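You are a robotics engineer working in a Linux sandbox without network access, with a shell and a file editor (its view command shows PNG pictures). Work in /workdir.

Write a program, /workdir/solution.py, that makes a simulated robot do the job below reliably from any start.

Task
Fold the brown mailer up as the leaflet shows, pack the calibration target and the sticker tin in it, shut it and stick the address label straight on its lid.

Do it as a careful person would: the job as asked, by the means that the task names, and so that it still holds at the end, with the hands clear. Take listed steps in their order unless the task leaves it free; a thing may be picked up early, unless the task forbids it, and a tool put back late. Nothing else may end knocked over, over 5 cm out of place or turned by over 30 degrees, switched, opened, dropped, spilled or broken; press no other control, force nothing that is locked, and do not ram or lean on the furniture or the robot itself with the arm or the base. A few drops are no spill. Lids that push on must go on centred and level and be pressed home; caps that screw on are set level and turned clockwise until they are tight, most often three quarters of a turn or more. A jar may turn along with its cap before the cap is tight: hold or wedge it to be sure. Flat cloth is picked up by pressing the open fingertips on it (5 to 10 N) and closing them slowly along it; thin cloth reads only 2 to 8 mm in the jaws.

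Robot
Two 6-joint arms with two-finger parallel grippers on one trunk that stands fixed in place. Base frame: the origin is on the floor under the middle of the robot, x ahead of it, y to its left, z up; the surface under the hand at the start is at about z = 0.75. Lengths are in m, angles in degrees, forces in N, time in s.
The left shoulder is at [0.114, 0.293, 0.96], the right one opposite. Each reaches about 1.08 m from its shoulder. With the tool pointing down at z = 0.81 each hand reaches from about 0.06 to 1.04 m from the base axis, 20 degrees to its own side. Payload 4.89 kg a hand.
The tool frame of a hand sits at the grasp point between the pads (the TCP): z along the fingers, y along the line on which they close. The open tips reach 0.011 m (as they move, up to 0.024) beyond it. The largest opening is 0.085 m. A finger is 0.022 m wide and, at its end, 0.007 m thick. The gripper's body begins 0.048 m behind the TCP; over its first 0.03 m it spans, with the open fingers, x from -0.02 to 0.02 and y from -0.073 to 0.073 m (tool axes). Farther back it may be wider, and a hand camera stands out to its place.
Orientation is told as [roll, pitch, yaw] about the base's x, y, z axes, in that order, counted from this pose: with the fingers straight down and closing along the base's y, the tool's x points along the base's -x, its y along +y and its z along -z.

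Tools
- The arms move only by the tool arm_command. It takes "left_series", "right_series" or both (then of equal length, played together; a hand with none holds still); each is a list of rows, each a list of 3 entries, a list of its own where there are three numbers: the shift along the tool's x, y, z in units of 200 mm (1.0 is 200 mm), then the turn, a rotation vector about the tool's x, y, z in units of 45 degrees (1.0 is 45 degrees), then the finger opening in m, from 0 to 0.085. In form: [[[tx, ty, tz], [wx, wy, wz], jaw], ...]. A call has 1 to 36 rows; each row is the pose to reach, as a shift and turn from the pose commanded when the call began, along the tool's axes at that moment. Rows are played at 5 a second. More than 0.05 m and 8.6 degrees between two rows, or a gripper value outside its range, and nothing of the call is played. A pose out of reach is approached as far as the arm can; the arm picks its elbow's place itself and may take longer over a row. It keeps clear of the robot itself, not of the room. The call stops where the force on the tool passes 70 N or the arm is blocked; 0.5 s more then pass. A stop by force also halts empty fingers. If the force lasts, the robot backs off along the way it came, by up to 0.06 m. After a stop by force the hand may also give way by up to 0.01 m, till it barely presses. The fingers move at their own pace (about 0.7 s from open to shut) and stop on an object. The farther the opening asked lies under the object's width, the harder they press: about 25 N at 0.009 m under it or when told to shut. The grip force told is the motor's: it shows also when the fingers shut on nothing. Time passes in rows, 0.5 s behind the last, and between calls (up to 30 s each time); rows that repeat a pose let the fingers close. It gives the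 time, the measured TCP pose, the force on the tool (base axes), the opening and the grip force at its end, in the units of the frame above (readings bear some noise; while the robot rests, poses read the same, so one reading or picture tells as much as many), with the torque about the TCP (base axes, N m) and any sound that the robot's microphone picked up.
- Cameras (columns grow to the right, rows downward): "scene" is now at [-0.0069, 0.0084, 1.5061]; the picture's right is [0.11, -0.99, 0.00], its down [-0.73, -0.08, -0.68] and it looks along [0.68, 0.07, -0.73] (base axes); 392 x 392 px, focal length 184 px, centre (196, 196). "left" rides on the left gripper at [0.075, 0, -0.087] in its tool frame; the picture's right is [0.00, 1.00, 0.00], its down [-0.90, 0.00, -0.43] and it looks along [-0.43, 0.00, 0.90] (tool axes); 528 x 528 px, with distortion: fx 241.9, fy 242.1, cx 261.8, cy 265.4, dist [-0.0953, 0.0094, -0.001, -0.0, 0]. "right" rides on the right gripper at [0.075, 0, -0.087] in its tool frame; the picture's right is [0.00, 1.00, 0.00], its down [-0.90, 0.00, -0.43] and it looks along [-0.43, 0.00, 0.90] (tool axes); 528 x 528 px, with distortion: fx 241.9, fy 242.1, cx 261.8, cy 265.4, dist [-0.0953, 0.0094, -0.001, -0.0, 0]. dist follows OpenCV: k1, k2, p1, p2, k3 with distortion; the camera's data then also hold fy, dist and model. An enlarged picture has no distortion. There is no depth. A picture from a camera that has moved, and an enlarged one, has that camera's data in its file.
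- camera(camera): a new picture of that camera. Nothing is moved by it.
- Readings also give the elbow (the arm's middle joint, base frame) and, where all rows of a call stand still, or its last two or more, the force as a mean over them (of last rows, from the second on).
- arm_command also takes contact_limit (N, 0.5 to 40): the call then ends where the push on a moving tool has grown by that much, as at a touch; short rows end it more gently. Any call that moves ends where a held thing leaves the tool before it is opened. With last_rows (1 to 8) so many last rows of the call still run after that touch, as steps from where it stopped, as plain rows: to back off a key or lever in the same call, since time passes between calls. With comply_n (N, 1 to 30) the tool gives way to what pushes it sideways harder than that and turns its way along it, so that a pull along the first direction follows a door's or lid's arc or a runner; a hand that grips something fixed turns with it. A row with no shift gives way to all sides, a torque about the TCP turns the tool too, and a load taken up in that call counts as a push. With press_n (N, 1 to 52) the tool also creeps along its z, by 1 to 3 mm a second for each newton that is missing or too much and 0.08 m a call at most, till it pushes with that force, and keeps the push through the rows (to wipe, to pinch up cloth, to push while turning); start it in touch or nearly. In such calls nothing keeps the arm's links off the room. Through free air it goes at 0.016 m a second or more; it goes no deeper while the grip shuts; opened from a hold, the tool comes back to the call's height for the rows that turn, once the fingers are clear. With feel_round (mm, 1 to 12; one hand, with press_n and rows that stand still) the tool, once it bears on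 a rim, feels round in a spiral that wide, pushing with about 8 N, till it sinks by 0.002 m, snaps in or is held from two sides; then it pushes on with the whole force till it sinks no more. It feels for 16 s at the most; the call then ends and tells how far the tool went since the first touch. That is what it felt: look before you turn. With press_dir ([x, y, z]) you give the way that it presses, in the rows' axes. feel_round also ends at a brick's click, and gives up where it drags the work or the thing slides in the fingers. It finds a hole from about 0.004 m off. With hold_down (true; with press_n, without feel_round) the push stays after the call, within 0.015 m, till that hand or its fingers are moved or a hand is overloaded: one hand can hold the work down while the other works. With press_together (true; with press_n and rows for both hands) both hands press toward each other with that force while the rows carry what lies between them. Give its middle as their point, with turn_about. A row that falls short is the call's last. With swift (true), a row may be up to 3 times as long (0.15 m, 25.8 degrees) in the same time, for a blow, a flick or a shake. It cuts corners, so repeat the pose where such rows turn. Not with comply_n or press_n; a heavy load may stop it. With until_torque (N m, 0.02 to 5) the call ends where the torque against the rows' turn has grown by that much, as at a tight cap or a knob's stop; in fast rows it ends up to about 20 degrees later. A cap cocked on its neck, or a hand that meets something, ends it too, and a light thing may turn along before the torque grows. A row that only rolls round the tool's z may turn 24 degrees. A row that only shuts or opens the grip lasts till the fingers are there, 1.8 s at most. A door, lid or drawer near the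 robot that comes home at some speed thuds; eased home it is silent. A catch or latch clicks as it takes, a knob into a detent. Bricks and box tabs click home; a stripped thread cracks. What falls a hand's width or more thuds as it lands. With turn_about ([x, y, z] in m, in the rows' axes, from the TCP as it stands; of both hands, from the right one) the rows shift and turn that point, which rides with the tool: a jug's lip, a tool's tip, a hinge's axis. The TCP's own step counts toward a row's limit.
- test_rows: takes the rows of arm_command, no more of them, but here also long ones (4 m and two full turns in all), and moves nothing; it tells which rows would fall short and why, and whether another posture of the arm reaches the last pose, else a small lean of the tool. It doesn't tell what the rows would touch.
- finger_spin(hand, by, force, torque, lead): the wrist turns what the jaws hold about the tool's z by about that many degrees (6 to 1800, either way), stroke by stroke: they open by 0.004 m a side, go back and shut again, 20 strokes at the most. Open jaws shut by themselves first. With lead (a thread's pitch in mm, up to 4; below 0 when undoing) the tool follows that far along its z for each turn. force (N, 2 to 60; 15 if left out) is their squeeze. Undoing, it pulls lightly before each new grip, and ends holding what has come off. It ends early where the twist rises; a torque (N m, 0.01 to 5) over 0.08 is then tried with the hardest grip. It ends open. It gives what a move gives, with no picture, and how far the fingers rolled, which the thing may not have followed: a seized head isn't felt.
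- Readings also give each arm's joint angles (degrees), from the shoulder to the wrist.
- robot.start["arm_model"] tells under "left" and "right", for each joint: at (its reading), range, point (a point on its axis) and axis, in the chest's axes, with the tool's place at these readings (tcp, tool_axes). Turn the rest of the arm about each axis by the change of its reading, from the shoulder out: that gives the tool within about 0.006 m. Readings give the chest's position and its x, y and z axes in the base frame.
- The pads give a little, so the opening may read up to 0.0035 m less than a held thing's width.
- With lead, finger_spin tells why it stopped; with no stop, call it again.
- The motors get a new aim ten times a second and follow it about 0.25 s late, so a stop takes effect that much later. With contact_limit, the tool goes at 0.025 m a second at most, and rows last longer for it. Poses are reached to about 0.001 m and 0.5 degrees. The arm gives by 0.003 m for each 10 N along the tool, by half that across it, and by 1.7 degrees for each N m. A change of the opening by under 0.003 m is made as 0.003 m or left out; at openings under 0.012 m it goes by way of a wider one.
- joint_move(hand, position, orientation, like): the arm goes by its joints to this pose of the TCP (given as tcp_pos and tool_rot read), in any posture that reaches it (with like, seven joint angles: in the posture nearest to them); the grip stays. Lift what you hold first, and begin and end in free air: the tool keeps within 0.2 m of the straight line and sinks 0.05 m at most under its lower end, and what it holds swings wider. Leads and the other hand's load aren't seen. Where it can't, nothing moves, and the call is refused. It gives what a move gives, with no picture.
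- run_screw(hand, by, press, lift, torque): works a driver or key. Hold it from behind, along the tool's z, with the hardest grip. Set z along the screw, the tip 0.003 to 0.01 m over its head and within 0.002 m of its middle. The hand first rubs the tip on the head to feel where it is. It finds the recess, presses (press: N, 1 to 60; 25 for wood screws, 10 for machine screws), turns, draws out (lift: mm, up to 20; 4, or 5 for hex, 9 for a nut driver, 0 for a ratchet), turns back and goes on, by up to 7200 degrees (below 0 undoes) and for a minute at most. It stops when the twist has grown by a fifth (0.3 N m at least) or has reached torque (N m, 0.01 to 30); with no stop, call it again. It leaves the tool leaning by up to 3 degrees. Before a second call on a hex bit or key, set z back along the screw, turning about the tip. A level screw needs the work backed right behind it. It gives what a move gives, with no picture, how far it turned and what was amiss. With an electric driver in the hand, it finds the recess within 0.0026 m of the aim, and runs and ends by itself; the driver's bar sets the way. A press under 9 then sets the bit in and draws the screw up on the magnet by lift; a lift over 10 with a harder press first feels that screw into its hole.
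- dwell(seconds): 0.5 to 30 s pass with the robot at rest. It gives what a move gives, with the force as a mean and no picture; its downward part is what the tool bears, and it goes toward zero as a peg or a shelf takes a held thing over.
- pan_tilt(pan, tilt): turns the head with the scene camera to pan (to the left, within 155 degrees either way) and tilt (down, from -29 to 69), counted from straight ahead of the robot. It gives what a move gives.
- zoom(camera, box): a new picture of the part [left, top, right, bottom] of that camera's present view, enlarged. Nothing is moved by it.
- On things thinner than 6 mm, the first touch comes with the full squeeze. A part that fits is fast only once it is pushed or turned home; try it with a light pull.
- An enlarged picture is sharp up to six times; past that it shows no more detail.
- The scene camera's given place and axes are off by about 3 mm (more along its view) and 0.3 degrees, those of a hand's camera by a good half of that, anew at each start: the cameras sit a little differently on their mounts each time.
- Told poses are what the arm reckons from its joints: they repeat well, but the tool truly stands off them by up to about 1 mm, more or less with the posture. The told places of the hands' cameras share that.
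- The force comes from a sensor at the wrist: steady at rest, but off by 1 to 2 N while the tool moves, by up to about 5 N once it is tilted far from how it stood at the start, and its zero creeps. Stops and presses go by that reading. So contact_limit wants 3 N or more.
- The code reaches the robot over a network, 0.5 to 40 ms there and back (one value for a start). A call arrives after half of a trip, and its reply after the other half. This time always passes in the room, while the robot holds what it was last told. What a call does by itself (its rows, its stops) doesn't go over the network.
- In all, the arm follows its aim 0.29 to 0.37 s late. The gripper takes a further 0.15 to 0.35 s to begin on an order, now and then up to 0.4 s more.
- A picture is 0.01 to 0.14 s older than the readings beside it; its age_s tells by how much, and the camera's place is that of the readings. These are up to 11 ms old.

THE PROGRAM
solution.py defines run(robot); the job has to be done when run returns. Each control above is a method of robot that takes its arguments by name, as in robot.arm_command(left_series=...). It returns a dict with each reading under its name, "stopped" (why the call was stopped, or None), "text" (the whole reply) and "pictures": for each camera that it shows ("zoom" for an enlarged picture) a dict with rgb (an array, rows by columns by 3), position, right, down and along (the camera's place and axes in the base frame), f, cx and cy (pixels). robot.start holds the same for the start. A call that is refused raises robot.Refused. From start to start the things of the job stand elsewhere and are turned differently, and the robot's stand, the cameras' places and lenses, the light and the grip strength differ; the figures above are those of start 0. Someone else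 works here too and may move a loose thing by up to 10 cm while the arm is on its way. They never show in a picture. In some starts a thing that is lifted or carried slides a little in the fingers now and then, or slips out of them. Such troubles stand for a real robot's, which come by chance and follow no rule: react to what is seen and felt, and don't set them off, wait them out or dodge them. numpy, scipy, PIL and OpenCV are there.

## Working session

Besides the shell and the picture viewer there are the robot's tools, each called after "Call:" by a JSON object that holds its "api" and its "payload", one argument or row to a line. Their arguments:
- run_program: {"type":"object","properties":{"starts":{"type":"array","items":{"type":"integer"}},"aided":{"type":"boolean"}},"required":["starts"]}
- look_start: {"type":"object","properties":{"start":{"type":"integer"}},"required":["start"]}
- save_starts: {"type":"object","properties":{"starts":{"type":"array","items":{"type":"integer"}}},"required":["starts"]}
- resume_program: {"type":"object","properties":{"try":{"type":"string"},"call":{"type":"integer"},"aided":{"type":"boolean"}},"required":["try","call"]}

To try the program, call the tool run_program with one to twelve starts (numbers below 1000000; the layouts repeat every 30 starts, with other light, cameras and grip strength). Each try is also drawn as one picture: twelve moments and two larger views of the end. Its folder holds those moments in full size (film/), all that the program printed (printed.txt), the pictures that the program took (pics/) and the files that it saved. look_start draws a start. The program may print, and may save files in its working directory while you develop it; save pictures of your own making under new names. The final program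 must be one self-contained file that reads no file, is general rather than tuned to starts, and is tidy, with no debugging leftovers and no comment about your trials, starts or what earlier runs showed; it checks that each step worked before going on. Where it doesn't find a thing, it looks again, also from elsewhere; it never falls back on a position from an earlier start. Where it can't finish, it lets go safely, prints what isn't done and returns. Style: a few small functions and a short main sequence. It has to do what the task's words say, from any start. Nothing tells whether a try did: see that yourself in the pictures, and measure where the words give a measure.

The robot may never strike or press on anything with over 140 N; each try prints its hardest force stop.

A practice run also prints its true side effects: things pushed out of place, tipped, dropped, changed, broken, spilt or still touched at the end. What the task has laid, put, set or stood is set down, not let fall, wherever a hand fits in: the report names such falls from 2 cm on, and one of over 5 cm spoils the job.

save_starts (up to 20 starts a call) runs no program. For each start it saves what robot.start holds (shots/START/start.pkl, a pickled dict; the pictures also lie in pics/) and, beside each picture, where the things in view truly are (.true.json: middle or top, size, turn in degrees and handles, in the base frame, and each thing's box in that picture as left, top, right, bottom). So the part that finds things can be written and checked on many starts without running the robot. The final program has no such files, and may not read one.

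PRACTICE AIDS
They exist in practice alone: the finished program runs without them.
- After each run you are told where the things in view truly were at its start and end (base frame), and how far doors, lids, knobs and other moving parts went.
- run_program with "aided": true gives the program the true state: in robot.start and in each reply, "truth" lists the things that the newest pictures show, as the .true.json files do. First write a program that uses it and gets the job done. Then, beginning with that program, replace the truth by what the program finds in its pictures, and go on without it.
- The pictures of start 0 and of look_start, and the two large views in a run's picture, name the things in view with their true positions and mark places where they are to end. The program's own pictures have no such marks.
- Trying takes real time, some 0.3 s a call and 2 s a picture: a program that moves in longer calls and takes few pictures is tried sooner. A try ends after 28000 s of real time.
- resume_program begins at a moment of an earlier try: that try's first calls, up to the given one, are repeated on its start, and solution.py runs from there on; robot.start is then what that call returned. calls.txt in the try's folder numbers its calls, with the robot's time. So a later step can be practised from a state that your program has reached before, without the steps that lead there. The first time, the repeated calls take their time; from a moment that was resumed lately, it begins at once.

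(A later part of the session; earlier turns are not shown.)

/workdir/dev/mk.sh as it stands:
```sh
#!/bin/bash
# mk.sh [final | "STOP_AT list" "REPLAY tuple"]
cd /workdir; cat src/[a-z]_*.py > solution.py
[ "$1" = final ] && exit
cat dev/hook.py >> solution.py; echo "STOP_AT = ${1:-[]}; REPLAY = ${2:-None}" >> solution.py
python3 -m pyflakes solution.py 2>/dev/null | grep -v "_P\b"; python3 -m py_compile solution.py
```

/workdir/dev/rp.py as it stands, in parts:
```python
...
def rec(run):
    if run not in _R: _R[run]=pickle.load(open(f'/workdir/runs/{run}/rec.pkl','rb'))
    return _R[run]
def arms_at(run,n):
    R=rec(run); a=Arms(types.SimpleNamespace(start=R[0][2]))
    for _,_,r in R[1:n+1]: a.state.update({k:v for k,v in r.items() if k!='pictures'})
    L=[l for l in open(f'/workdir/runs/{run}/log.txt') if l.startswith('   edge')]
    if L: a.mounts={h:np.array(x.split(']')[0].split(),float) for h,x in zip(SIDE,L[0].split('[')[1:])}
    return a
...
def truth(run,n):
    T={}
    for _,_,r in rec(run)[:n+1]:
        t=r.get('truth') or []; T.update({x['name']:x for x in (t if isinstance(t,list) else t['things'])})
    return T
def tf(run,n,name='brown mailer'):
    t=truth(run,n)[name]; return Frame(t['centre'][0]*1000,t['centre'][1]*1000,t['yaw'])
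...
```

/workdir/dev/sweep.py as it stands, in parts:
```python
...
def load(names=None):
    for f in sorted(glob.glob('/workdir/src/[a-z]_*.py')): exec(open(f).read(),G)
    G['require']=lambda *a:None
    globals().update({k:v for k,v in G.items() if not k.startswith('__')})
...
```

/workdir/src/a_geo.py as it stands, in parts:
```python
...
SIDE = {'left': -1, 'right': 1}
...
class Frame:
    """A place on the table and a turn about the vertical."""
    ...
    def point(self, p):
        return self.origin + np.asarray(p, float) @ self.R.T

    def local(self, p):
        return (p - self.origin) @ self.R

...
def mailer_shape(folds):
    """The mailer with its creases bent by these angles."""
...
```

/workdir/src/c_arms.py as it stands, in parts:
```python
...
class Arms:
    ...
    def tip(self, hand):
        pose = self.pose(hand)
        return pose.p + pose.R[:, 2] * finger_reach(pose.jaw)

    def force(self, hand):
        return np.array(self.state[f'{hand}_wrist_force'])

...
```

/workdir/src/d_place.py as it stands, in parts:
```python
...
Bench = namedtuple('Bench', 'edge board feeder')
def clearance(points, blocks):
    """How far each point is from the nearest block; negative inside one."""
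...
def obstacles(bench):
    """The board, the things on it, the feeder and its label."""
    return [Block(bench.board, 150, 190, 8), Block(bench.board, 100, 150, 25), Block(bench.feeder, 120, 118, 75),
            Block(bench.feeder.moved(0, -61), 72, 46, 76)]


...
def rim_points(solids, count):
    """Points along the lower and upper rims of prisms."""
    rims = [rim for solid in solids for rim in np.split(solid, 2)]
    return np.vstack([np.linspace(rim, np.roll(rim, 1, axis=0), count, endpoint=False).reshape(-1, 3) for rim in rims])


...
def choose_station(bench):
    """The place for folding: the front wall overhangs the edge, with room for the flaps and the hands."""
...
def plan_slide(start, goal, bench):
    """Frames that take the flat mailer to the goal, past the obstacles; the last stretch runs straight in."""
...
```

```bash
cd /workdir; cat > /tmp/t.py <<'E'
import sys; sys.path.insert(0,'/workdir/dev')
from rp import *
DENSE=rim_points(mailer_shape({}),40); DENSE=DENSE[DENSE[:,2]==0]
for run,ns in (('054_start16',(36,37)),('050_start7',(19,20,21,22))):
    for n in ns:
        g=tf(run,n); b=Bench(None,tf(run,n,'kitting board'),tf(run,n,'label feeder')); A=arms_at(run,n)
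        print(run,n,(g.x,g.y,g.yaw),[clearance(g.point(DENSE),[o]).min().round(1) for o in obstacles(b)],rec(run)[n][2]['stopped'],*[(g.local(A.tip(h)),A.force(h)@g.R) for h in SIDE], truth(run,n)['brown mailer']['tilt'])
LAY=pickle.load(open('/workdir/dev/layouts.pkl','rb'))
for s,d in LAY.items():
    b=Bench(Frame(d['edge'],0,-90),Frame(*d['board']),Frame(*d['feeder'])); st=choose_station(b); f=Frame(*d['mailer']); way=plan_slide(f,st,b)
    c=[clearance(g.point(DENSE),obstacles(b)).min() for g in way]; print(s,'start %.0f min %.0f at %d/%d end %.0f'%(c[0],min(c),np.argmin(c),len(c),c[-1]))
E
python3 /tmp/t.py
```

```text
054_start16 36 (583.0, 57.0, -106.0) [np.float64(4.7), np.float64(36.6), np.float64(123.5), np.float64(146.6)] stopped in row 29 (right hand): the force on the tool changed by as much as was asked; the commanded pose now lies on the row's line, as far along as the tool got (array([-143.8,  -68.6,    2.4]), array([-3.1, -0.9,  0.9])) (array([139.4,  63.7,   2.3]), array([ 2.5, -0.7,  0.6])) 0
054_start16 37 (630.0, 45.0, -125.0) [np.float64(46.9), np.float64(66.9), np.float64(115.3), np.float64(150.9)] None (array([ -88. , -165.6,  112. ]), array([0.3, 0.7, 0.8])) (array([148.4,  66.8, 111.6]), array([-0.1, -0.9, -0.9])) 0
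050_start7 19 (541.0, 60.0, -101.0) [np.float64(192.7), np.float64(212.7), np.float64(96.1), np.float64(111.1)] None (array([-140.8,  -91.6,    2. ]), array([-14.4,  -5.4,   1.5])) (array([140.9,  64.9,   2.6]), array([13.7,  7.3,  0.9])) 0
050_start7 20 (523.0, 58.0, -94.0) [np.float64(209.8), np.float64(236.7), np.float64(113.1), np.float64(104.4)] None (array([-143.5,  -88.8,    1.6]), array([-5.4, -1.2, -0.7])) (array([141.1,  63.7,   2.5]), array([5.2, 2.4, 0.7])) 0
050_start7 21 (571.0, 72.0, -111.0) [np.float64(154.3), np.float64(176.9), np.float64(83.9), np.float64(107.9)] None (array([ -83.2, -171.8,  110.7]), array([-0.3,  0.8, -1.1])) (array([147.3,  67.3, 111.1]), array([ 0.2, -0.2,  0.1])) 0
050_start7 22 (571.0, 72.0, -111.0) [np.float64(154.3), np.float64(176.9), np.float64(83.9), np.float64(107.9)] None (array([-108.7, -106.1,  239.3]), array([ 0.2,  0.6, -1.2])) (array([172.7,   1.5, 239.6]), array([-0.1,  0.3,  0.2])) 0
0 start 25 min 25 at 0/25 end 51
1 start 69 min 34 at 22/33 end 66
2 start 1 min 1 at 0/21 end 43
3 start 36 min 36 at 0/14 end 70
4 start 41 min 41 at 0/18 end 88
5 start 49 min 14 at 11/26 end 52
6 start 74 min 34 at 13/17 end 46
7 start 65 min 65 at 1/31 end 106
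8 start 60 min 60 at 0/19 end 66
9 start 69 min 69 at 0/16 end 117
10 start 14 min 14 at 0/17 end 25
11 start 32 min 14 at 4/22 end 81
12 start 98 min 72 at 22/26 end 81
13 start 95 min 61 at 12/28 end 124
14 start 51 min 14 at 21/46 end 55
15 start 61 min 28 at 15/19 end 39
16 start 7 min 7 at 0/34 end 76
17 start 48 min 48 at 0/17 end 98
18 start 29 min 15 at 2/23 end 59
19 start 37 min 37 at 0/21 end 111
```

```bash
cd /workdir; dev/mk.sh
```

```text
(no output)
```

Call:
{"api": "run_program", "payload": {
  "starts": [30,31,32,33,34,36,40,43,44,48],
  "aided": true
}}

```text
start 30: the program ran to its end; ended at 566 s after 292 calls; force stops 0; side effects: none; picture: runs/058_start30/film.png
truly, at the start (base frame, m): brown mailer middle [0.668, 0.173, 0.751], turned -119.0 degrees; calibration target middle [0.735, 0.479, 0.766], turned -102.0 degrees; brown mailer inside top [0.671, 0.171, 0.753], turned -119.0 degrees; sticker tin middle [0.818, 0.454, 0.766], turned -114.0 degrees; address label middle [0.674, -0.185, 0.825], turned -76.0 degrees; brown mailer right inner wall middle [0.579, 0.014, 0.751], turned to -0.0 degrees (shut 90.0, open 0.0); brown mailer right wall top middle [0.594, 0.042, 0.751], turned to -0.0 degrees (shut 90.0, open 0.0); brown mailer right outer wall middle [0.61, 0.07, 0.751], turned to -0.0 degrees (shut 90.0, open 0.0); brown mailer right back ear middle [0.684, 0.04, 0.751], turned to 0.0 degrees (shut 90.0, open 0.0); brown mailer right front ear middle [0.546, 0.118, 0.751], turned to -0.0 degrees (shut 90.0, open 0.0); brown mailer left front ear middle [0.651, 0.305, 0.751], turned to -0.0 degrees (shut 90.0, open 0.0); label feeder middle [0.733, -0.17, 0.787], turned -76.0 degrees; brown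 mailer right lid wing middle [0.759, 0.009, 0.751], turned to 0.0 degrees (shut 90.0, open 0.0); brown mailer front wall middle [0.598, 0.212, 0.751], turned to 0.0 degrees (shut 90.0, open 0.0); brown mailer back wall middle [0.738, 0.133, 0.751], turned to -0.0 degrees (shut 90.0, open 0.0); brown mailer left wall top middle [0.741, 0.304, 0.751], turned to -0.0 degrees (shut 90.0, open 0.0)
truly, at the end (base frame, m): address label middle [0.551, 0.04, 0.809], turned -90.0 degrees; brown mailer right wall top middle [0.552, -0.026, 0.81], turned to 88.5 degrees (shut 90.0, open 0.0); brown mailer left wall top middle [0.55, 0.145, 0.81], turned to 87.5 degrees (shut 90.0, open 0.0); brown mailer right lid wing middle [0.553, -0.015, 0.786], turned to 95.9 degrees (shut 90.0, open 0.0); brown mailer right outer wall middle [0.552, -0.029, 0.781], turned to 89.5 degrees (shut 90.0, open 0.0); brown mailer right inner wall middle [0.552, -0.022, 0.782], turned to 90.8 degrees (shut 90.0, open 0.0); brown mailer left lid wing middle [0.551, 0.134, 0.786], turned to 96.6 degrees (shut 90.0, open 0.0); brown mailer left outer wall middle [0.55, 0.148, 0.781], turned to 89.5 degrees (shut 90.0, open 0.0); brown mailer left inner wall middle [0.55, 0.141, 0.782], turned to 91.8 degrees (shut 90.0, open 0.0); brown mailer lid middle [0.552, 0.06, 0.807], turned to 91.5 degrees (shut 90.0, open 0.0); brown mailer front wall middle [0.499, 0.059, 0.78], turned to 89.3 degrees (shut 90.0, open 0.0); brown mailer tuck flap middle [0.502, 0.059, 0.779], turned to 88.0 degrees (shut 90.0, open 0.0); brown mailer back wall middle [0.602, 0.06, 0.781], turned to 91.1 degrees (shut 90.0, open 0.0); label feeder middle [0.733, -0.17, 0.787], turned -76.0 degrees; kitting board middle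 [0.772, 0.468, 0.754], turned -107.0 degrees
truly, parts that move: brown mailer right inner wall turns from 90 (shut) to 0 (open) degrees: -0 at the start, -0 to 102.3 on the way, 90.8 at the end; brown mailer right wall top turns from 90 (shut) to 0 (open) degrees: -0 at the start, -0.8 to 96.7 on the way, 88.5 at the end; brown mailer right outer wall turns from 90 (shut) to 0 (open) degrees: -0 at the start, -0 to 90.4 on the way, 89.5 at the end; brown mailer right back ear turns from 90 (shut) to 0 (open) degrees: 0 at the start, -34.3 to 116.7 on the way, 89.4 at the end; brown mailer right front ear turns from 90 (shut) to 0 (open) degrees: -0 at the start, -12.5 to 118.7 on the way, 89.4 at the end; brown mailer left front ear turns from 90 (shut) to 0 (open) degrees: -0 at the start, -12.5 to 108.6 on the way, 89.4 at the end; brown mailer right lid wing turns from 90 (shut) to 0 (open) degrees: 0 at the start, 0 to 167.7 on the way, 95.9 at the end; brown mailer front wall turns from 90 (shut) to 0 (open) degrees: 0 at the start, -1.5 to 140.8 on the way, 89.3 at the end

start 31: the program ran to its end; ended at 558 s after 280 calls; force stops 0; side effects: none; picture: runs/058_start31/film.png
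truly, at the start (base frame, m): brown mailer middle [0.668, 0.019, 0.751], turned 0.0 degrees; calibration target middle [0.604, 0.434, 0.766], turned 81.0 degrees; brown mailer inside top [0.668, 0.023, 0.753], turned 0.0 degrees; sticker tin middle [0.52, 0.454, 0.766], turned 69.0 degrees; address label middle [0.548, -0.218, 0.825], turned -100.0 degrees; label feeder middle [0.608, -0.229, 0.787], turned -100.0 degrees; brown mailer front wall middle [0.668, -0.061, 0.751], turned to 0.0 degrees (shut 90.0, open 0.0); brown mailer left front ear middle [0.56, -0.06, 0.751], turned to -0.0 degrees (shut 90.0, open 0.0); brown mailer left outer wall middle [0.55, 0.019, 0.751], turned to -0.0 degrees (shut 90.0, open 0.0); brown mailer left wall top middle [0.518, 0.02, 0.751], turned to -0.0 degrees (shut 90.0, open 0.0); brown mailer right front ear middle [0.775, -0.061, 0.751], turned to -0.0 degrees (shut 90.0, open 0.0); brown mailer left inner wall middle [0.487, 0.02, 0.751], turned to -0.0 degrees (shut 90.0, open 0.0); brown mailer back wall middle [0.668, 0.1, 0.751], turned to -0.0 degrees (shut 90.0, open 0.0); brown mailer right outer wall middle [0.785, 0.018, 0.751], turned to -0.0 degrees (shut 90.0, open 0.0); brown mailer left back ear middle [0.561, 0.099, 0.751], turned to 0.0 degrees (shut 90.0, open 0.0); brown mailer right wall top middle [0.818, 0.018, 0.751], turned to -0.0 degrees (shut 90.0, open 0.0)
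truly, at the end (base frame, m): address label middle [0.506, 0.091, 0.809], turned -91.0 degrees; brown mailer right wall top middle [0.505, 0.027, 0.81], turned to 86.8 degrees (shut 90.0, open 0.0); brown mailer left wall top middle [0.508, 0.197, 0.81], turned to 89.4 degrees (shut 90.0, open 0.0); brown mailer right lid wing middle [0.506, 0.037, 0.786], turned to 95.4 degrees (shut 90.0, open 0.0); brown mailer right outer wall middle [0.505, 0.023, 0.781], turned to 89.5 degrees (shut 90.0, open 0.0); brown mailer left lid wing middle [0.509, 0.187, 0.786], turned to 95.7 degrees (shut 90.0, open 0.0); brown mailer right inner wall middle [0.505, 0.03, 0.782], turned to 92.5 degrees (shut 90.0, open 0.0); brown mailer left outer wall middle [0.508, 0.2, 0.781], turned to 89.5 degrees (shut 90.0, open 0.0); brown mailer left inner wall middle [0.508, 0.193, 0.781], turned to 89.9 degrees (shut 90.0, open 0.0); brown mailer lid middle [0.507, 0.112, 0.807], turned to 91.5 degrees (shut 90.0, open 0.0); brown mailer back wall middle [0.557, 0.111, 0.781], turned to 91.1 degrees (shut 90.0, open 0.0); brown mailer front wall middle [0.455, 0.113, 0.78], turned to 89.3 degrees (shut 90.0, open 0.0); brown mailer tuck flap middle [0.458, 0.112, 0.779], turned to 88.0 degrees (shut 90.0, open 0.0); label feeder middle [0.608, -0.229, 0.787], turned -100.0 degrees; kitting board middle [0.567, 0.443, 0.754], turned 76.0 degrees
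truly, parts that move: brown mailer front wall turns from 90 (shut) to 0 (open) degrees: 0 at the start, -0.7 to 140.6 on the way, 89.3 at the end; brown mailer left front ear turns from 90 (shut) to 0 (open) degrees: -0 at the start, -12.1 to 114.4 on the way, 89.4 at the end; brown mailer left outer wall turns from 90 (shut) to 0 (open) degrees: -0 at the start, -0 to 90.4 on the way, 89.5 at the end; brown mailer left wall top turns from 90 (shut) to 0 (open) degrees: -0 at the start, -0 to 98.2 on the way, 89.4 at the end; brown mailer right front ear turns from 90 (shut) to 0 (open) degrees: -0 at the start, -12.1 to 112.3 on the way, 89.4 at the end; brown mailer left inner wall turns from 90 (shut) to 0 (open) degrees: -0 at the start, -0 to 110 on the way, 89.9 at the end; brown mailer back wall turns from 90 (shut) to 0 (open) degrees: -0 at the start, -0 to 150.4 on the way, 91.1 at the end; brown mailer right outer wall turns from 90 (shut) to 0 (open) degrees: -0 at the start, -0 to 90.4 on the way, 89.5 at the end

start 32: the program ran to its end; ended at 553 s after 289 calls; force stops 0; side effects: none; picture: runs/058_start32/film.png
truly, at the start (base frame, m): brown mailer middle [0.719, -0.059, 0.751], turned -121.0 degrees; calibration target middle [0.738, 0.283, 0.766], turned 179.0 degrees; brown mailer inside top [0.722, -0.061, 0.753], turned -121.0 degrees; sticker tin middle [0.729, 0.198, 0.766], turned 167.0 degrees; address label middle [0.692, -0.36, 0.825], turned -60.0 degrees; label feeder middle [0.745, -0.33, 0.787], turned -60.0 degrees; brown mailer right inner wall middle [0.626, -0.215, 0.751], turned to -0.0 degrees (shut 90.0, open 0.0); brown mailer right wall top middle [0.642, -0.188, 0.751], turned to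 -0.0 degrees (shut 90.0, open 0.0); brown mailer right back ear middle [0.732, -0.192, 0.751], turned to 0.0 degrees (shut 90.0, open 0.0); brown mailer right outer wall middle [0.659, -0.16, 0.751], turned to -0.0 degrees (shut 90.0, open 0.0); brown mailer right lid wing middle [0.806, -0.225, 0.751], turned to 0.0 degrees (shut 90.0, open 0.0); kitting board middle [0.734, 0.245, 0.754], turned 174.0 degrees; brown mailer right front ear middle [0.596, -0.111, 0.751], turned to -0.0 degrees (shut 90.0, open 0.0); brown mailer back wall middle [0.788, -0.101, 0.751], turned to -0.0 degrees (shut 90.0, open 0.0); brown mailer lid middle [0.856, -0.141, 0.751], turned to -0.0 degrees (shut 90.0, open 0.0); brown mailer tuck flap middle [0.921, -0.18, 0.751], turned to -0.0 degrees (shut 90.0, open 0.0)
truly, at the end (base frame, m): address label middle [0.605, -0.061, 0.809], turned -91.0 degrees; brown mailer right wall top middle [0.605, -0.124, 0.81], turned to 83.8 degrees (shut 90.0, open 0.0); brown mailer left wall top middle [0.605, 0.046, 0.81], turned to 86.1 degrees (shut 90.0, open 0.0); brown mailer right lid wing middle [0.606, -0.114, 0.786], turned to 96.0 degrees (shut 90.0, open 0.0); brown mailer left lid wing middle [0.606, 0.036, 0.786], turned to 95.3 degrees (shut 90.0, open 0.0); brown mailer right outer wall middle [0.605, -0.128, 0.781], turned to 89.5 degrees (shut 90.0, open 0.0); brown mailer right inner wall middle [0.605, -0.121, 0.782], turned to 95.4 degrees (shut 90.0, open 0.0); brown mailer left outer wall middle [0.605, 0.049, 0.781], turned to 89.5 degrees (shut 90.0, open 0.0); brown mailer left inner wall middle [0.605, 0.042, 0.782], turned to 93.1 degrees (shut 90.0, open 0.0); brown mailer lid middle [0.605, -0.039, 0.807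], turned to 91.5 degrees (shut 90.0, open 0.0); brown mailer back wall middle [0.656, -0.039, 0.781], turned to 91.2 degrees (shut 90.0, open 0.0); brown mailer front wall middle [0.553, -0.039, 0.78], turned to 89.3 degrees (shut 90.0, open 0.0); brown mailer tuck flap middle [0.556, -0.039, 0.779], turned to 88.0 degrees (shut 90.0, open 0.0); label feeder middle [0.745, -0.33, 0.787], turned -60.0 degrees; kitting board middle [0.734, 0.25, 0.754], turned 172.0 degrees
truly, parts that move: brown mailer right inner wall turns from 90 (shut) to 0 (open) degrees: -0 at the start, -0 to 110.1 on the way, 95.4 at the end; brown mailer right wall top turns from 90 (shut) to 0 (open) degrees: -0 at the start, -0.9 to 90.7 on the way, 83.8 at the end; brown mailer right back ear turns from 90 (shut) to 0 (open) degrees: 0 at the start, -27.9 to 113.3 on the way, 89.5 at the end; brown mailer right outer wall turns from 90 (shut) to 0 (open) degrees: -0 at the start, -0 to 90.4 on the way, 89.5 at the end; brown mailer right lid wing turns from 90 (shut) to 0 (open) degrees: 0 at the start, 0 to 167.9 on the way, 96 at the end; brown mailer right front ear turns from 90 (shut) to 0 (open) degrees: -0 at the start, -12.3 to 112.4 on the way, 89.4 at the end; brown mailer back wall turns from 90 (shut) to 0 (open) degrees: -0 at the start, -0 to 148.3 on the way, 91.2 at the end; brown mailer lid turns from 90 (shut) to 0 (open) degrees: -0 at the start, -0 to 91.5 on the way, 91.5 at the end

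start 33: the program ran to its end; ended at 553 s after 299 calls; force stops 0; side effects: none; picture: runs/058_start33/film.png
truly, at the start (base frame, m): brown mailer middle [0.606, 0.056, 0.751], turned -73.0 degrees; calibration target middle [0.691, 0.407, 0.766], turned -141.0 degrees; brown mailer inside top [0.61, 0.057, 0.753], turned -73.0 degrees; sticker tin middle [0.74, 0.336, 0.766], turned -153.0 degrees; address label middle [0.618, -0.344, 0.825], turned -100.0 degrees; brown mailer right front ear middle [0.562, -0.07, 0.751], turned to -0.0 degrees (shut 90.0, open 0.0); brown mailer right outer wall middle [0.64, -0.057, 0.751], turned to -0.0 degrees (shut 90.0, open 0.0); brown mailer right wall top middle [0.65, -0.088, 0.751], turned to -0.0 degrees (shut 90.0, open 0.0); brown mailer right inner wall middle [0.659, -0.118, 0.751], turned to -0.0 degrees (shut 90.0, open 0.0); brown mailer front wall middle [0.53, 0.032, 0.751], turned to 0.0 degrees (shut 90.0, open 0.0); kitting board middle [0.713, 0.375, 0.754], turned -146.0 degrees; brown mailer left inner wall middle [0.554, 0.229, 0.751], turned to -0.0 degrees (shut 90.0, open 0.0); brown mailer right back ear middle [0.713, -0.024, 0.751], turned to 0.0 degrees (shut 90.0, open 0.0); brown mailer left wall top middle [0.563, 0.199, 0.751], turned to -0.0 degrees (shut 90.0, open 0.0); brown mailer left outer wall middle [0.573, 0.168, 0.751], turned to -0.0 degrees (shut 90.0, open 0.0); brown mailer left back ear middle [0.651, 0.181, 0.751], turned to 0.0 degrees (shut 90.0, open 0.0)
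truly, at the end (base frame, m): address label middle [0.557, 0.041, 0.809], turned -91.0 degrees; brown mailer left wall top middle [0.557, 0.146, 0.809], turned to 91.8 degrees (shut 90.0, open 0.0); brown mailer right wall top middle [0.557, -0.025, 0.81], turned to 82.6 degrees (shut 90.0, open 0.0); brown mailer left lid wing middle [0.558, 0.136, 0.786], turned to 95.0 degrees (shut 90.0, open 0.0); brown mailer right lid wing middle [0.558, -0.015, 0.786], turned to 95.2 degrees (shut 90.0, open 0.0); brown mailer left outer wall middle [0.557, 0.149, 0.781], turned to 89.5 degrees (shut 90.0, open 0.0); brown mailer right outer wall middle [0.557, -0.028, 0.781], turned to 89.6 degrees (shut 90.0, open 0.0); brown mailer left inner wall middle [0.557, 0.142, 0.781], turned to 87.4 degrees (shut 90.0, open 0.0); brown mailer right inner wall middle [0.557, -0.021, 0.782], turned to 96.6 degrees (shut 90.0, open 0.0); brown mailer lid middle [0.558, 0.061, 0.807], turned to 91.5 degrees (shut 90.0, open 0.0); brown mailer back wall middle [0.608, 0.06, 0.781], turned to 91.2 degrees (shut 90.0, open 0.0); brown mailer front wall middle [0.505, 0.061, 0.78], turned to 89.3 degrees (shut 90.0, open 0.0); brown mailer tuck flap middle [0.508, 0.061, 0.779], turned to 88.0 degrees (shut 90.0, open 0.0); kitting board middle [0.713, 0.375, 0.754], turned -146.0 degrees; label feeder middle [0.678, -0.355, 0.787], turned -100.0 degrees
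truly, parts that move: brown mailer right front ear turns from 90 (shut) to 0 (open) degrees: -0 at the start, -13.2 to 110.7 on the way, 89.4 at the end; brown mailer right outer wall turns from 90 (shut) to 0 (open) degrees: -0 at the start, -0 to 90.4 on the way, 89.6 at the end; brown mailer right wall top turns from 90 (shut) to 0 (open) degrees: -0 at the start, -1.2 to 92.6 on the way, 82.6 at the end; brown mailer right inner wall turns from 90 (shut) to 0 (open) degrees: -0 at the start, -0 to 109.8 on the way, 96.6 at the end; brown mailer front wall turns from 90 (shut) to 0 (open) degrees: 0 at the start, -0.2 to 141.1 on the way, 89.3 at the end; brown mailer left inner wall turns from 90 (shut) to 0 (open) degrees: -0 at the start, -0.1 to 110.5 on the way, 87.4 at the end; brown mailer right back ear turns from 90 (shut) to 0 (open) degrees: 0 at the start, -34.5 to 112.9 on the way, 89.5 at the end; brown mailer left wall top turns from 90 (shut) to 0 (open) degrees: -0 at the start, -0.1 to 98.4 on the way, 91.8 at the end

start 34: the program ran to its end; ended at 545 s after 284 calls; force stops 0; side effects: none; picture: runs/058_start34/film.png
truly, at the start (base frame, m): brown mailer middle [0.635, 0.08, 0.751], turned -104.0 degrees; calibration target middle [0.701, 0.436, 0.766], turned -68.0 degrees; brown mailer inside top [0.639, 0.079, 0.753], turned -104.0 degrees; sticker tin middle [0.783, 0.462, 0.766], turned -80.0 degrees; address label middle [0.649, -0.209, 0.825], turned -128.0 degrees; label feeder middle [0.697, -0.247, 0.787], turned -128.0 degrees; brown mailer right inner wall middle [0.591, -0.096, 0.751], turned to -0.0 degrees (shut 90.0, open 0.0); brown mailer right wall top middle [0.599, -0.066, 0.751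], turned to -0.0 degrees (shut 90.0, open 0.0); brown mailer right back ear middle [0.686, -0.044, 0.751], turned to 0.0 degrees (shut 90.0, open 0.0); brown mailer right outer wall middle [0.606, -0.034, 0.751], turned to -0.0 degrees (shut 90.0, open 0.0); brown mailer right lid wing middle [0.766, -0.054, 0.751], turned to 0.0 degrees (shut 90.0, open 0.0); brown mailer right front ear middle [0.532, -0.005, 0.751], turned to -0.0 degrees (shut 90.0, open 0.0); brown mailer back wall middle [0.713, 0.06, 0.751], turned to -0.0 degrees (shut 90.0, open 0.0); brown mailer lid middle [0.79, 0.041, 0.751], turned to -0.0 degrees (shut 90.0, open 0.0); brown mailer front wall middle [0.557, 0.099, 0.751], turned to 0.0 degrees (shut 90.0, open 0.0); brown mailer tuck flap middle [0.863, 0.023, 0.751], turned to -0.0 degrees (shut 90.0, open 0.0)
truly, at the end (base frame, m): address label middle [0.549, 0.042, 0.809], turned -90.0 degrees; brown mailer right wall top middle [0.549, -0.026, 0.81], turned to 89.3 degrees (shut 90.0, open 0.0); brown mailer left wall top middle [0.549, 0.145, 0.81], turned to 88.1 degrees (shut 90.0, open 0.0); brown mailer right lid wing middle [0.55, -0.016, 0.786], turned to 95.6 degrees (shut 90.0, open 0.0); brown mailer right outer wall middle [0.549, -0.029, 0.781], turned to 89.5 degrees (shut 90.0, open 0.0); brown mailer right inner wall middle [0.549, -0.022, 0.781], turned to 90.0 degrees (shut 90.0, open 0.0); brown mailer left lid wing middle [0.55, 0.134, 0.786], turned to 97.6 degrees (shut 90.0, open 0.0); brown mailer left outer wall middle [0.549, 0.148, 0.781], turned to 89.5 degrees (shut 90.0, open 0.0); brown mailer left inner wall middle [0.549, 0.141, 0.782], turned to 91.2 degrees (shut 90.0, open 0.0); brown mailer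 lid middle [0.549, 0.059, 0.807], turned to 91.5 degrees (shut 90.0, open 0.0); brown mailer back wall middle [0.6, 0.059, 0.781], turned to 91.2 degrees (shut 90.0, open 0.0); brown mailer front wall middle [0.497, 0.06, 0.78], turned to 89.3 degrees (shut 90.0, open 0.0); brown mailer tuck flap middle [0.5, 0.059, 0.779], turned to 88.0 degrees (shut 90.0, open 0.0); label feeder middle [0.697, -0.247, 0.787], turned -128.0 degrees; kitting board middle [0.738, 0.448, 0.754], turned -73.0 degrees
truly, parts that move: brown mailer right inner wall turns from 90 (shut) to 0 (open) degrees: -0 at the start, -0 to 109.8 on the way, 90 at the end; brown mailer right wall top turns from 90 (shut) to 0 (open) degrees: -0 at the start, -0.9 to 94.8 on the way, 89.3 at the end; brown mailer right back ear turns from 90 (shut) to 0 (open) degrees: 0 at the start, -32.2 to 135.7 on the way, 89.4 at the end; brown mailer right outer wall turns from 90 (shut) to 0 (open) degrees: -0 at the start, -0 to 90.4 on the way, 89.5 at the end; brown mailer right lid wing turns from 90 (shut) to 0 (open) degrees: 0 at the start, 0 to 167.5 on the way, 95.6 at the end; brown mailer right front ear turns from 90 (shut) to 0 (open) degrees: -0 at the start, -12.1 to 117.2 on the way, 89.4 at the end; brown mailer back wall turns from 90 (shut) to 0 (open) degrees: -0 at the start, -0.2 to 149.5 on the way, 91.2 at the end; brown mailer lid turns from 90 (shut) to 0 (open) degrees: -0 at the start, -0.2 to 91.5 on the way, 91.5 at the end

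start 36: the program ran to its end; ended at 528 s after 278 calls; force stops 0; side effects: none; picture: runs/058_start36/film.png
truly, at the start (base frame, m): brown mailer middle [0.564, -0.031, 0.751], turned -100.0 degrees; calibration target middle [0.579, 0.355, 0.766], turned -75.0 degrees; brown mailer inside top [0.568, -0.032, 0.753], turned -100.0 degrees; sticker tin middle [0.664, 0.37, 0.766], turned -87.0 degrees; address label middle [0.617, -0.351, 0.825], turned -106.0 degrees; kitting board middle [0.617, 0.362, 0.754], turned -80.0 degrees; brown mailer left inner wall middle [0.597, 0.147, 0.751], turned to -0.0 degrees (shut 90.0, open 0.0); brown mailer left wall top middle [0.591, 0.116, 0.751], turned to -0.0 degrees (shut 90.0, open 0.0); brown mailer right inner wall middle [0.531, -0.21, 0.751], turned to -0.0 degrees (shut 90.0, open 0.0); brown mailer right wall top middle [0.537, -0.179, 0.751], turned to -0.0 degrees (shut 90.0, open 0.0); brown mailer right outer wall middle [0.542, -0.147, 0.751], turned to -0.0 degrees (shut 90.0, open 0.0); brown mailer left outer wall middle [0.585, 0.084, 0.751], turned to -0.0 degrees (shut 90.0, open 0.0); brown mailer right front ear middle [0.467, -0.123, 0.751], turned to -0.0 degrees (shut 90.0, open 0.0); brown mailer right back ear middle [0.622, -0.151, 0.751], turned to 0.0 degrees (shut 90.0, open 0.0); brown mailer left front ear middle [0.506, 0.089, 0.751], turned to -0.0 degrees (shut 90.0, open 0.0); brown mailer left back ear middle [0.661, 0.06, 0.751], turned to 0.0 degrees (shut 90.0, open 0.0)
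truly, at the end (base frame, m): address label middle [0.505, 0.01, 0.809], turned -91.0 degrees; brown mailer right wall top middle [0.503, -0.054, 0.81], turned to 88.9 degrees (shut 90.0, open 0.0); brown mailer left wall top middle [0.504, 0.116, 0.81], turned to 88.5 degrees (shut 90.0, open 0.0); brown mailer right lid wing middle [0.504, -0.044, 0.786], turned to 95.9 degrees (shut 90.0, open 0.0); brown mailer left lid wing middle [0.505, 0.106, 0.786], turned to 96.0 degrees (shut 90.0, open 0.0); brown mailer right outer wall middle [0.503, -0.058, 0.781], turned to 89.5 degrees (shut 90.0, open 0.0); brown mailer left outer wall middle [0.504, 0.119, 0.781], turned to 89.5 degrees (shut 90.0, open 0.0); brown mailer right inner wall middle [0.503, -0.05, 0.781], turned to 90.4 degrees (shut 90.0, open 0.0); brown mailer left inner wall middle [0.504, 0.112, 0.782], turned to 90.8 degrees (shut 90.0, open 0.0); brown mailer lid middle [0.504, 0.031, 0.807], turned to 91.5 degrees (shut 90.0, open 0.0); brown mailer back wall middle [0.554, 0.031, 0.781], turned to 91.2 degrees (shut 90.0, open 0.0); brown mailer front wall middle [0.452, 0.031, 0.78], turned to 89.3 degrees (shut 90.0, open 0.0); brown mailer tuck flap middle [0.455, 0.031, 0.779], turned to 88.0 degrees (shut 90.0, open 0.0); kitting board middle [0.617, 0.362, 0.754], turned -80.0 degrees; label feeder middle [0.676, -0.368, 0.787], turned -106.0 degrees
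truly, parts that move: brown mailer left inner wall turns from 90 (shut) to 0 (open) degrees: -0 at the start, -0 to 110 on the way, 90.8 at the end; brown mailer left wall top turns from 90 (shut) to 0 (open) degrees: -0 at the start, -0 to 98.3 on the way, 88.5 at the end; brown mailer right inner wall turns from 90 (shut) to 0 (open) degrees: -0 at the start, -0 to 103.2 on the way, 90.4 at the end; brown mailer right wall top turns from 90 (shut) to 0 (open) degrees: -0 at the start, -0.9 to 95.6 on the way, 88.9 at the end; brown mailer right outer wall turns from 90 (shut) to 0 (open) degrees: -0 at the start, -0 to 90.4 on the way, 89.5 at the end; brown mailer left outer wall turns from 90 (shut) to 0 (open) degrees: -0 at the start, -0 to 90.4 on the way, 89.5 at the end; brown mailer right front ear turns from 90 (shut) to 0 (open) degrees: -0 at the start, -12 to 111 on the way, 89.4 at the end; brown mailer right back ear turns from 90 (shut) to 0 (open) degrees: 0 at the start, -37.8 to 113.4 on the way, 89.4 at the end

start 40: the program ran to its end; ended at 538 s after 280 calls; force stops 0; side effects: none; picture: runs/058_start40/film.png
truly, at the start (base frame, m): brown mailer middle [0.723, -0.086, 0.751], turned -124.0 degrees; calibration target middle [0.744, 0.297, 0.766], turned 120.0 degrees; brown mailer inside top [0.726, -0.088, 0.753], turned -124.0 degrees; sticker tin middle [0.666, 0.261, 0.766], turned 108.0 degrees; address label middle [0.69, -0.391, 0.825], turned -63.0 degrees; label feeder middle [0.744, -0.362, 0.787], turned -63.0 degrees; brown mailer right inner wall middle [0.623, -0.237, 0.751], turned to -0.0 degrees (shut 90.0, open 0.0); kitting board middle [0.709, 0.281, 0.754], turned 115.0 degrees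; brown mailer right wall top middle [0.64, -0.211, 0.751], turned to -0.0 degrees (shut 90.0, open 0.0); brown mailer right back ear middle [0.729, -0.219, 0.751], turned to 0.0 degrees (shut 90.0, open 0.0); brown mailer right outer wall middle [0.658, -0.184, 0.751], turned to -0.0 degrees (shut 90.0, open 0.0); brown mailer right lid wing middle [0.802, -0.256, 0.751], turned to 0.0 degrees (shut 90.0, open 0.0); brown mailer right front ear middle [0.598, -0.132, 0.751], turned to -0.0 degrees (shut 90.0, open 0.0); brown mailer back wall middle [0.79, -0.131, 0.751], turned to -0.0 degrees (shut 90.0, open 0.0); brown mailer left front ear middle [0.716, 0.047, 0.751], turned to -0.0 degrees (shut 90.0, open 0.0); brown mailer lid middle [0.856, -0.174, 0.751], turned to -0.0 degrees (shut 90.0, open 0.0)
truly, at the end (base frame, m): address label middle [0.655, -0.078, 0.809], turned -91.0 degrees; brown mailer right wall top middle [0.656, -0.143, 0.81], turned to 88.9 degrees (shut 90.0, open 0.0); brown mailer left wall top middle [0.659, 0.027, 0.81], turned to 85.9 degrees (shut 90.0, open 0.0); brown mailer right lid wing middle [0.657, -0.133, 0.786], turned to 95.2 degrees (shut 90.0, open 0.0); brown mailer right outer wall middle [0.656, -0.146, 0.781], turned to 89.5 degrees (shut 90.0, open 0.0); brown mailer left lid wing middle [0.66, 0.017, 0.786], turned to 95.2 degrees (shut 90.0, open 0.0); brown mailer right inner wall middle [0.656, -0.139, 0.781], turned to 90.4 degrees (shut 90.0, open 0.0); brown mailer left outer wall middle [0.659, 0.031, 0.781], turned to 89.5 degrees (shut 90.0, open 0.0); brown mailer left inner wall middle [0.659, 0.024, 0.782], turned to 93.3 degrees (shut 90.0, open 0.0); brown mailer lid middle [0.658, -0.058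, 0.807], turned to 91.5 degrees (shut 90.0, open 0.0); brown mailer front wall middle [0.605, -0.057, 0.78], turned to 89.3 degrees (shut 90.0, open 0.0); brown mailer tuck flap middle [0.608, -0.057, 0.779], turned to 88.0 degrees (shut 90.0, open 0.0); brown mailer back wall middle [0.708, -0.059, 0.781], turned to 91.2 degrees (shut 90.0, open 0.0); label feeder middle [0.744, -0.362, 0.787], turned -63.0 degrees; kitting board middle [0.709, 0.281, 0.754], turned 115.0 degrees
truly, parts that move: brown mailer right inner wall turns from 90 (shut) to 0 (open) degrees: -0 at the start, -0 to 100.5 on the way, 90.4 at the end; brown mailer right wall top turns from 90 (shut) to 0 (open) degrees: -0 at the start, -0.9 to 97.1 on the way, 88.9 at the end; brown mailer right back ear turns from 90 (shut) to 0 (open) degrees: 0 at the start, -31.6 to 116.9 on the way, 89.4 at the end; brown mailer right outer wall turns from 90 (shut) to 0 (open) degrees: -0 at the start, -0 to 90.4 on the way, 89.5 at the end; brown mailer right lid wing turns from 90 (shut) to 0 (open) degrees: 0 at the start, 0 to 166.7 on the way, 95.2 at the end; brown mailer right front ear turns from 90 (shut) to 0 (open) degrees: -0 at the start, -11.2 to 116.6 on the way, 89.4 at the end; brown mailer back wall turns from 90 (shut) to 0 (open) degrees: -0 at the start, -0 to 149.3 on the way, 91.2 at the end; brown mailer left front ear turns from 90 (shut) to 0 (open) degrees: -0 at the start, -11.2 to 114.6 on the way, 89.4 at the end

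start 43: the program ran to its end; ended at 555 s after 291 calls; force stops 0; side effects: none; picture: runs/058_start43/film.png
truly, at the start (base frame, m): brown mailer middle [0.609, 0.066, 0.751], turned -160.0 degrees; calibration target middle [0.73, 0.447, 0.766], turned -178.0 degrees; brown mailer inside top [0.61, 0.062, 0.753], turned -160.0 degrees; sticker tin middle [0.725, 0.361, 0.766], turned 170.0 degrees; address label middle [0.517, -0.327, 0.825], turned -103.0 degrees; brown mailer right lid wing middle [0.571, -0.118, 0.751], turned to 0.0 degrees (shut 90.0, open 0.0); brown mailer lid middle [0.663, -0.084, 0.751], turned to -0.0 degrees (shut 90.0, open 0.0); brown mailer right back ear middle [0.535, -0.045, 0.751], turned to 0.0 degrees (shut 90.0, open 0.0); kitting board middle [0.727, 0.409, 0.754], turned 177.0 degrees; brown mailer back wall middle [0.636, -0.01, 0.751], turned to -0.0 degrees (shut 90.0, open 0.0); brown mailer tuck flap middle [0.689, -0.155, 0.751], turned to -0.0 degrees (shut 90.0, open 0.0); brown mailer right outer wall middle [0.498, 0.026, 0.751], turned to -0.0 degrees (shut 90.0, open 0.0); brown mailer right wall top middle [0.468, 0.014, 0.751], turned to -0.0 degrees (shut 90.0, open 0.0); brown mailer left lid wing middle [0.755, -0.051, 0.751], turned to 0.0 degrees (shut 90.0, open 0.0); brown mailer right inner wall middle [0.438, 0.004, 0.751], turned to -0.0 degrees (shut 90.0, open 0.0); brown mailer left back ear middle [0.736, 0.028, 0.751], turned to 0.0 degrees (shut 90.0, open 0.0)
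truly, at the end (base frame, m): address label middle [0.506, 0.041, 0.809], turned -89.0 degrees; brown mailer right wall top middle [0.507, -0.026, 0.81], turned to 87.5 degrees (shut 90.0, open 0.0); brown mailer left wall top middle [0.502, 0.145, 0.81], turned to 90.1 degrees (shut 90.0, open 0.0); brown mailer right lid wing middle [0.508, -0.015, 0.786], turned to 95.7 degrees (shut 90.0, open 0.0); brown mailer left lid wing middle [0.503, 0.134, 0.786], turned to 95.9 degrees (shut 90.0, open 0.0); brown mailer right outer wall middle [0.507, -0.029, 0.781], turned to 89.5 degrees (shut 90.0, open 0.0); brown mailer right inner wall middle [0.507, -0.022, 0.782], turned to 91.7 degrees (shut 90.0, open 0.0); brown mailer left outer wall middle [0.502, 0.148, 0.781], turned to 89.5 degrees (shut 90.0, open 0.0); brown mailer left inner wall middle [0.502, 0.141, 0.781], turned to 89.2 degrees (shut 90.0, open 0.0); brown mailer lid middle [0.505, 0.06, 0.807], turned to 91.5 degrees (shut 90.0, open 0.0); brown mailer front wall middle [0.453, 0.058, 0.78], turned to 89.3 degrees (shut 90.0, open 0.0); brown mailer tuck flap middle [0.456, 0.058, 0.779], turned to 88.0 degrees (shut 90.0, open 0.0); brown mailer back wall middle [0.555, 0.061, 0.781], turned to 91.2 degrees (shut 90.0, open 0.0); label feeder middle [0.576, -0.341, 0.787], turned -103.0 degrees; kitting board middle [0.727, 0.409, 0.754], turned 177.0 degrees
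truly, parts that move: brown mailer right lid wing turns from 90 (shut) to 0 (open) degrees: 0 at the start, 0 to 167.5 on the way, 95.7 at the end; brown mailer lid turns from 90 (shut) to 0 (open) degrees: -0 at the start, -0 to 91.5 on the way, 91.5 at the end; brown mailer right back ear turns from 90 (shut) to 0 (open) degrees: 0 at the start, -28.6 to 116.4 on the way, 89.4 at the end; brown mailer back wall turns from 90 (shut) to 0 (open) degrees: -0 at the start, -0 to 148.5 on the way, 91.2 at the end; brown mailer tuck flap turns from 90 (shut) to 0 (open) degrees: -0 at the start, -3.7 to 107.3 on the way, 88 at the end; brown mailer right outer wall turns from 90 (shut) to 0 (open) degrees: -0 at the start, -0 to 90.4 on the way, 89.5 at the end; brown mailer right wall top turns from 90 (shut) to 0 (open) degrees: -0 at the start, -0.9 to 91.4 on the way, 87.5 at the end; brown mailer left lid wing turns from 90 (shut) to 0 (open) degrees: 0 at the start, 0 to 168.1 on the way, 95.9 at the end

start 44: the program ran to its end; ended at 570 s after 290 calls; force stops 0; side effects: none; picture: runs/058_start44/film.png
truly, at the start (base frame, m): brown mailer middle [0.686, 0.135, 0.751], turned 45.0 degrees; calibration target middle [0.798, 0.499, 0.766], turned -175.0 degrees; brown mailer inside top [0.683, 0.138, 0.753], turned 45.0 degrees; sticker tin middle [0.798, 0.413, 0.766], turned 173.0 degrees; address label middle [0.624, -0.158, 0.825], turned -102.0 degrees; brown mailer right lid wing middle [0.641, 0.318, 0.751], turned to 0.0 degrees (shut 90.0, open 0.0); brown mailer tuck flap middle [0.519, 0.301, 0.751], turned to -0.0 degrees (shut 90.0, open 0.0); brown mailer lid middle [0.572, 0.248, 0.751], turned to -0.0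 degrees (shut 90.0, open 0.0); brown mailer left inner wall middle [0.558, 0.007, 0.751], turned to -0.0 degrees (shut 90.0, open 0.0); brown mailer right back ear middle [0.705, 0.267, 0.751], turned to 0.0 degrees (shut 90.0, open 0.0); brown mailer left wall top middle [0.58, 0.029, 0.751], turned to -0.0 degrees (shut 90.0, open 0.0); brown mailer left outer wall middle [0.603, 0.052, 0.751], turned to -0.0 degrees (shut 90.0, open 0.0); brown mailer back wall middle [0.628, 0.192, 0.751], turned to -0.0 degrees (shut 90.0, open 0.0); brown mailer left front ear middle [0.666, 0.003, 0.751], turned to -0.0 degrees (shut 90.0, open 0.0); brown mailer left back ear middle [0.554, 0.115, 0.751], turned to 0.0 degrees (shut 90.0, open 0.0); label feeder middle [0.684, -0.17, 0.787], turned -102.0 degrees
truly, at the end (base frame, m): address label middle [0.604, 0.171, 0.809], turned -88.0 degrees; brown mailer right wall top middle [0.606, 0.105, 0.81], turned to 85.3 degrees (shut 90.0, open 0.0); brown mailer left wall top middle [0.602, 0.275, 0.81], turned to 83.8 degrees (shut 90.0, open 0.0); brown mailer right lid wing middle [0.607, 0.115, 0.786], turned to 95.7 degrees (shut 90.0, open 0.0); brown mailer right outer wall middle [0.606, 0.101, 0.781], turned to 89.5 degrees (shut 90.0, open 0.0); brown mailer left lid wing middle [0.603, 0.265, 0.786], turned to 96.2 degrees (shut 90.0, open 0.0); brown mailer right inner wall middle [0.606, 0.109, 0.782], turned to 94.0 degrees (shut 90.0, open 0.0); brown mailer left outer wall middle [0.602, 0.278, 0.781], turned to 89.5 degrees (shut 90.0, open 0.0); brown mailer left inner wall middle [0.602, 0.271, 0.782], turned to 95.4 degrees (shut 90.0, open 0.0); brown mailer lid middle [0.604, 0.19, 0.807], turned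 to 91.5 degrees (shut 90.0, open 0.0); brown mailer front wall middle [0.552, 0.189, 0.78], turned to 89.3 degrees (shut 90.0, open 0.0); brown mailer tuck flap middle [0.555, 0.189, 0.779], turned to 88.0 degrees (shut 90.0, open 0.0); brown mailer back wall middle [0.655, 0.191, 0.781], turned to 91.2 degrees (shut 90.0, open 0.0); label feeder middle [0.684, -0.17, 0.787], turned -102.0 degrees; kitting board middle [0.798, 0.461, 0.754], turned -180.0 degrees
truly, parts that move: brown mailer right lid wing turns from 90 (shut) to 0 (open) degrees: 0 at the start, 0 to 167.6 on the way, 95.7 at the end; brown mailer tuck flap turns from 90 (shut) to 0 (open) degrees: -0 at the start, -0.2 to 104.7 on the way, 88 at the end; brown mailer lid turns from 90 (shut) to 0 (open) degrees: -0 at the start, -0.1 to 91.5 on the way, 91.5 at the end; brown mailer left inner wall turns from 90 (shut) to 0 (open) degrees: -0 at the start, -0 to 109.6 on the way, 95.4 at the end; brown mailer right back ear turns from 90 (shut) to 0 (open) degrees: 0 at the start, -31.2 to 116.1 on the way, 89.5 at the end; brown mailer left wall top turns from 90 (shut) to 0 (open) degrees: -0 at the start, -0 to 98.2 on the way, 83.8 at the end; brown mailer left outer wall turns from 90 (shut) to 0 (open) degrees: -0 at the start, -0 to 90.4 on the way, 89.5 at the end; brown mailer back wall turns from 90 (shut) to 0 (open) degrees: -0 at the start, -0 to 149.2 on the way, 91.2 at the end

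start 48: the program ran to its end; ended at 554 s after 294 calls; force stops 0; side effects: none; picture: runs/058_start48/film.png
truly, at the start (base frame, m): brown mailer middle [0.744, 0.084, 0.751], turned -59.0 degrees; calibration target middle [0.661, 0.41, 0.766], turned -108.0 degrees; brown mailer inside top [0.748, 0.086, 0.753], turned -59.0 degrees; sticker tin middle [0.74, 0.377, 0.766], turned -120.0 degrees; address label middle [0.687, -0.222, 0.825], turned -76.0 degrees; kitting board middle [0.696, 0.395, 0.754], turned -113.0 degrees; label feeder middle [0.746, -0.207, 0.787], turned -76.0 degrees; brown mailer left inner wall middle [0.651, 0.239, 0.751], turned to -0.0 degrees (shut 90.0, open 0.0); brown mailer left wall top middle [0.667, 0.212, 0.751], turned to -0.0 degrees (shut 90.0, open 0.0); brown mailer left back ear middle [0.756, 0.217, 0.751], turned to 0.0 degrees (shut 90.0, open 0.0); brown mailer left outer wall middle [0.684, 0.185, 0.751], turned to -0.0 degrees (shut 90.0, open 0.0); brown mailer right front ear middle [0.732, -0.049, 0.751], turned to -0.0 degrees (shut 90.0, open 0.0); brown mailer left lid wing middle [0.83, 0.251, 0.751], turned to 0.0 degrees (shut 90.0, open 0.0); brown mailer front wall middle [0.676, 0.043, 0.751], turned to 0.0 degrees (shut 90.0, open 0.0); brown mailer left front ear middle [0.621, 0.135, 0.751], turned to -0.0 degrees (shut 90.0, open 0.0); brown mailer right outer wall middle [0.805, -0.016, 0.751], turned to -0.0 degrees (shut 90.0, open 0.0)
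truly, at the end (base frame, m): address label middle [0.608, 0.065, 0.809], turned -87.0 degrees; brown mailer right wall top middle [0.609, 0.0, 0.81], turned to 85.3 degrees (shut 90.0, open 0.0); brown mailer left wall top middle [0.607, 0.17, 0.809], turned to 91.6 degrees (shut 90.0, open 0.0); brown mailer right lid wing middle [0.61, 0.009, 0.786], turned to 94.3 degrees (shut 90.0, open 0.0); brown mailer right outer wall middle [0.609, -0.004, 0.781], turned to 89.5 degrees (shut 90.0, open 0.0); brown mailer left lid wing middle [0.608, 0.159, 0.786], turned to 96.5 degrees (shut 90.0, open 0.0); brown mailer right inner wall middle [0.609, 0.003, 0.782], turned to 94.0 degrees (shut 90.0, open 0.0); brown mailer left outer wall middle [0.607, 0.173, 0.781], turned to 89.5 degrees (shut 90.0, open 0.0); brown mailer left inner wall middle [0.607, 0.166, 0.781], turned to 87.7 degrees (shut 90.0, open 0.0); brown mailer lid middle [0.609, 0.085, 0.807], turned to 91.5 degrees (shut 90.0, open 0.0); brown mailer front wall middle [0.556, 0.084, 0.78], turned to 89.3 degrees (shut 90.0, open 0.0); brown mailer tuck flap middle [0.559, 0.084, 0.779], turned to 88.0 degrees (shut 90.0, open 0.0); brown mailer back wall middle [0.659, 0.085, 0.781], turned to 91.1 degrees (shut 90.0, open 0.0); label feeder middle [0.746, -0.207, 0.787], turned -76.0 degrees; kitting board middle [0.696, 0.395, 0.754], turned -113.0 degrees
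truly, parts that move: brown mailer left inner wall turns from 90 (shut) to 0 (open) degrees: -0 at the start, -0 to 100 on the way, 87.7 at the end; brown mailer left wall top turns from 90 (shut) to 0 (open) degrees: -0 at the start, -0 to 98.2 on the way, 91.6 at the end; brown mailer left back ear turns from 90 (shut) to 0 (open) degrees: 0 at the start, -31.9 to 114 on the way, 89.4 at the end; brown mailer left outer wall turns from 90 (shut) to 0 (open) degrees: -0 at the start, -0 to 90.4 on the way, 89.5 at the end; brown mailer right front ear turns from 90 (shut) to 0 (open) degrees: -0 at the start, -12.9 to 112.4 on the way, 89.4 at the end; brown mailer left lid wing turns from 90 (shut) to 0 (open) degrees: 0 at the start, 0 to 169.2 on the way, 96.5 at the end; brown mailer front wall turns from 90 (shut) to 0 (open) degrees: 0 at the start, -1 to 141 on the way, 89.3 at the end; brown mailer left front ear turns from 90 (shut) to 0 (open) degrees: -0 at the start, -12.9 to 115 on the way, 89.4 at the end
```

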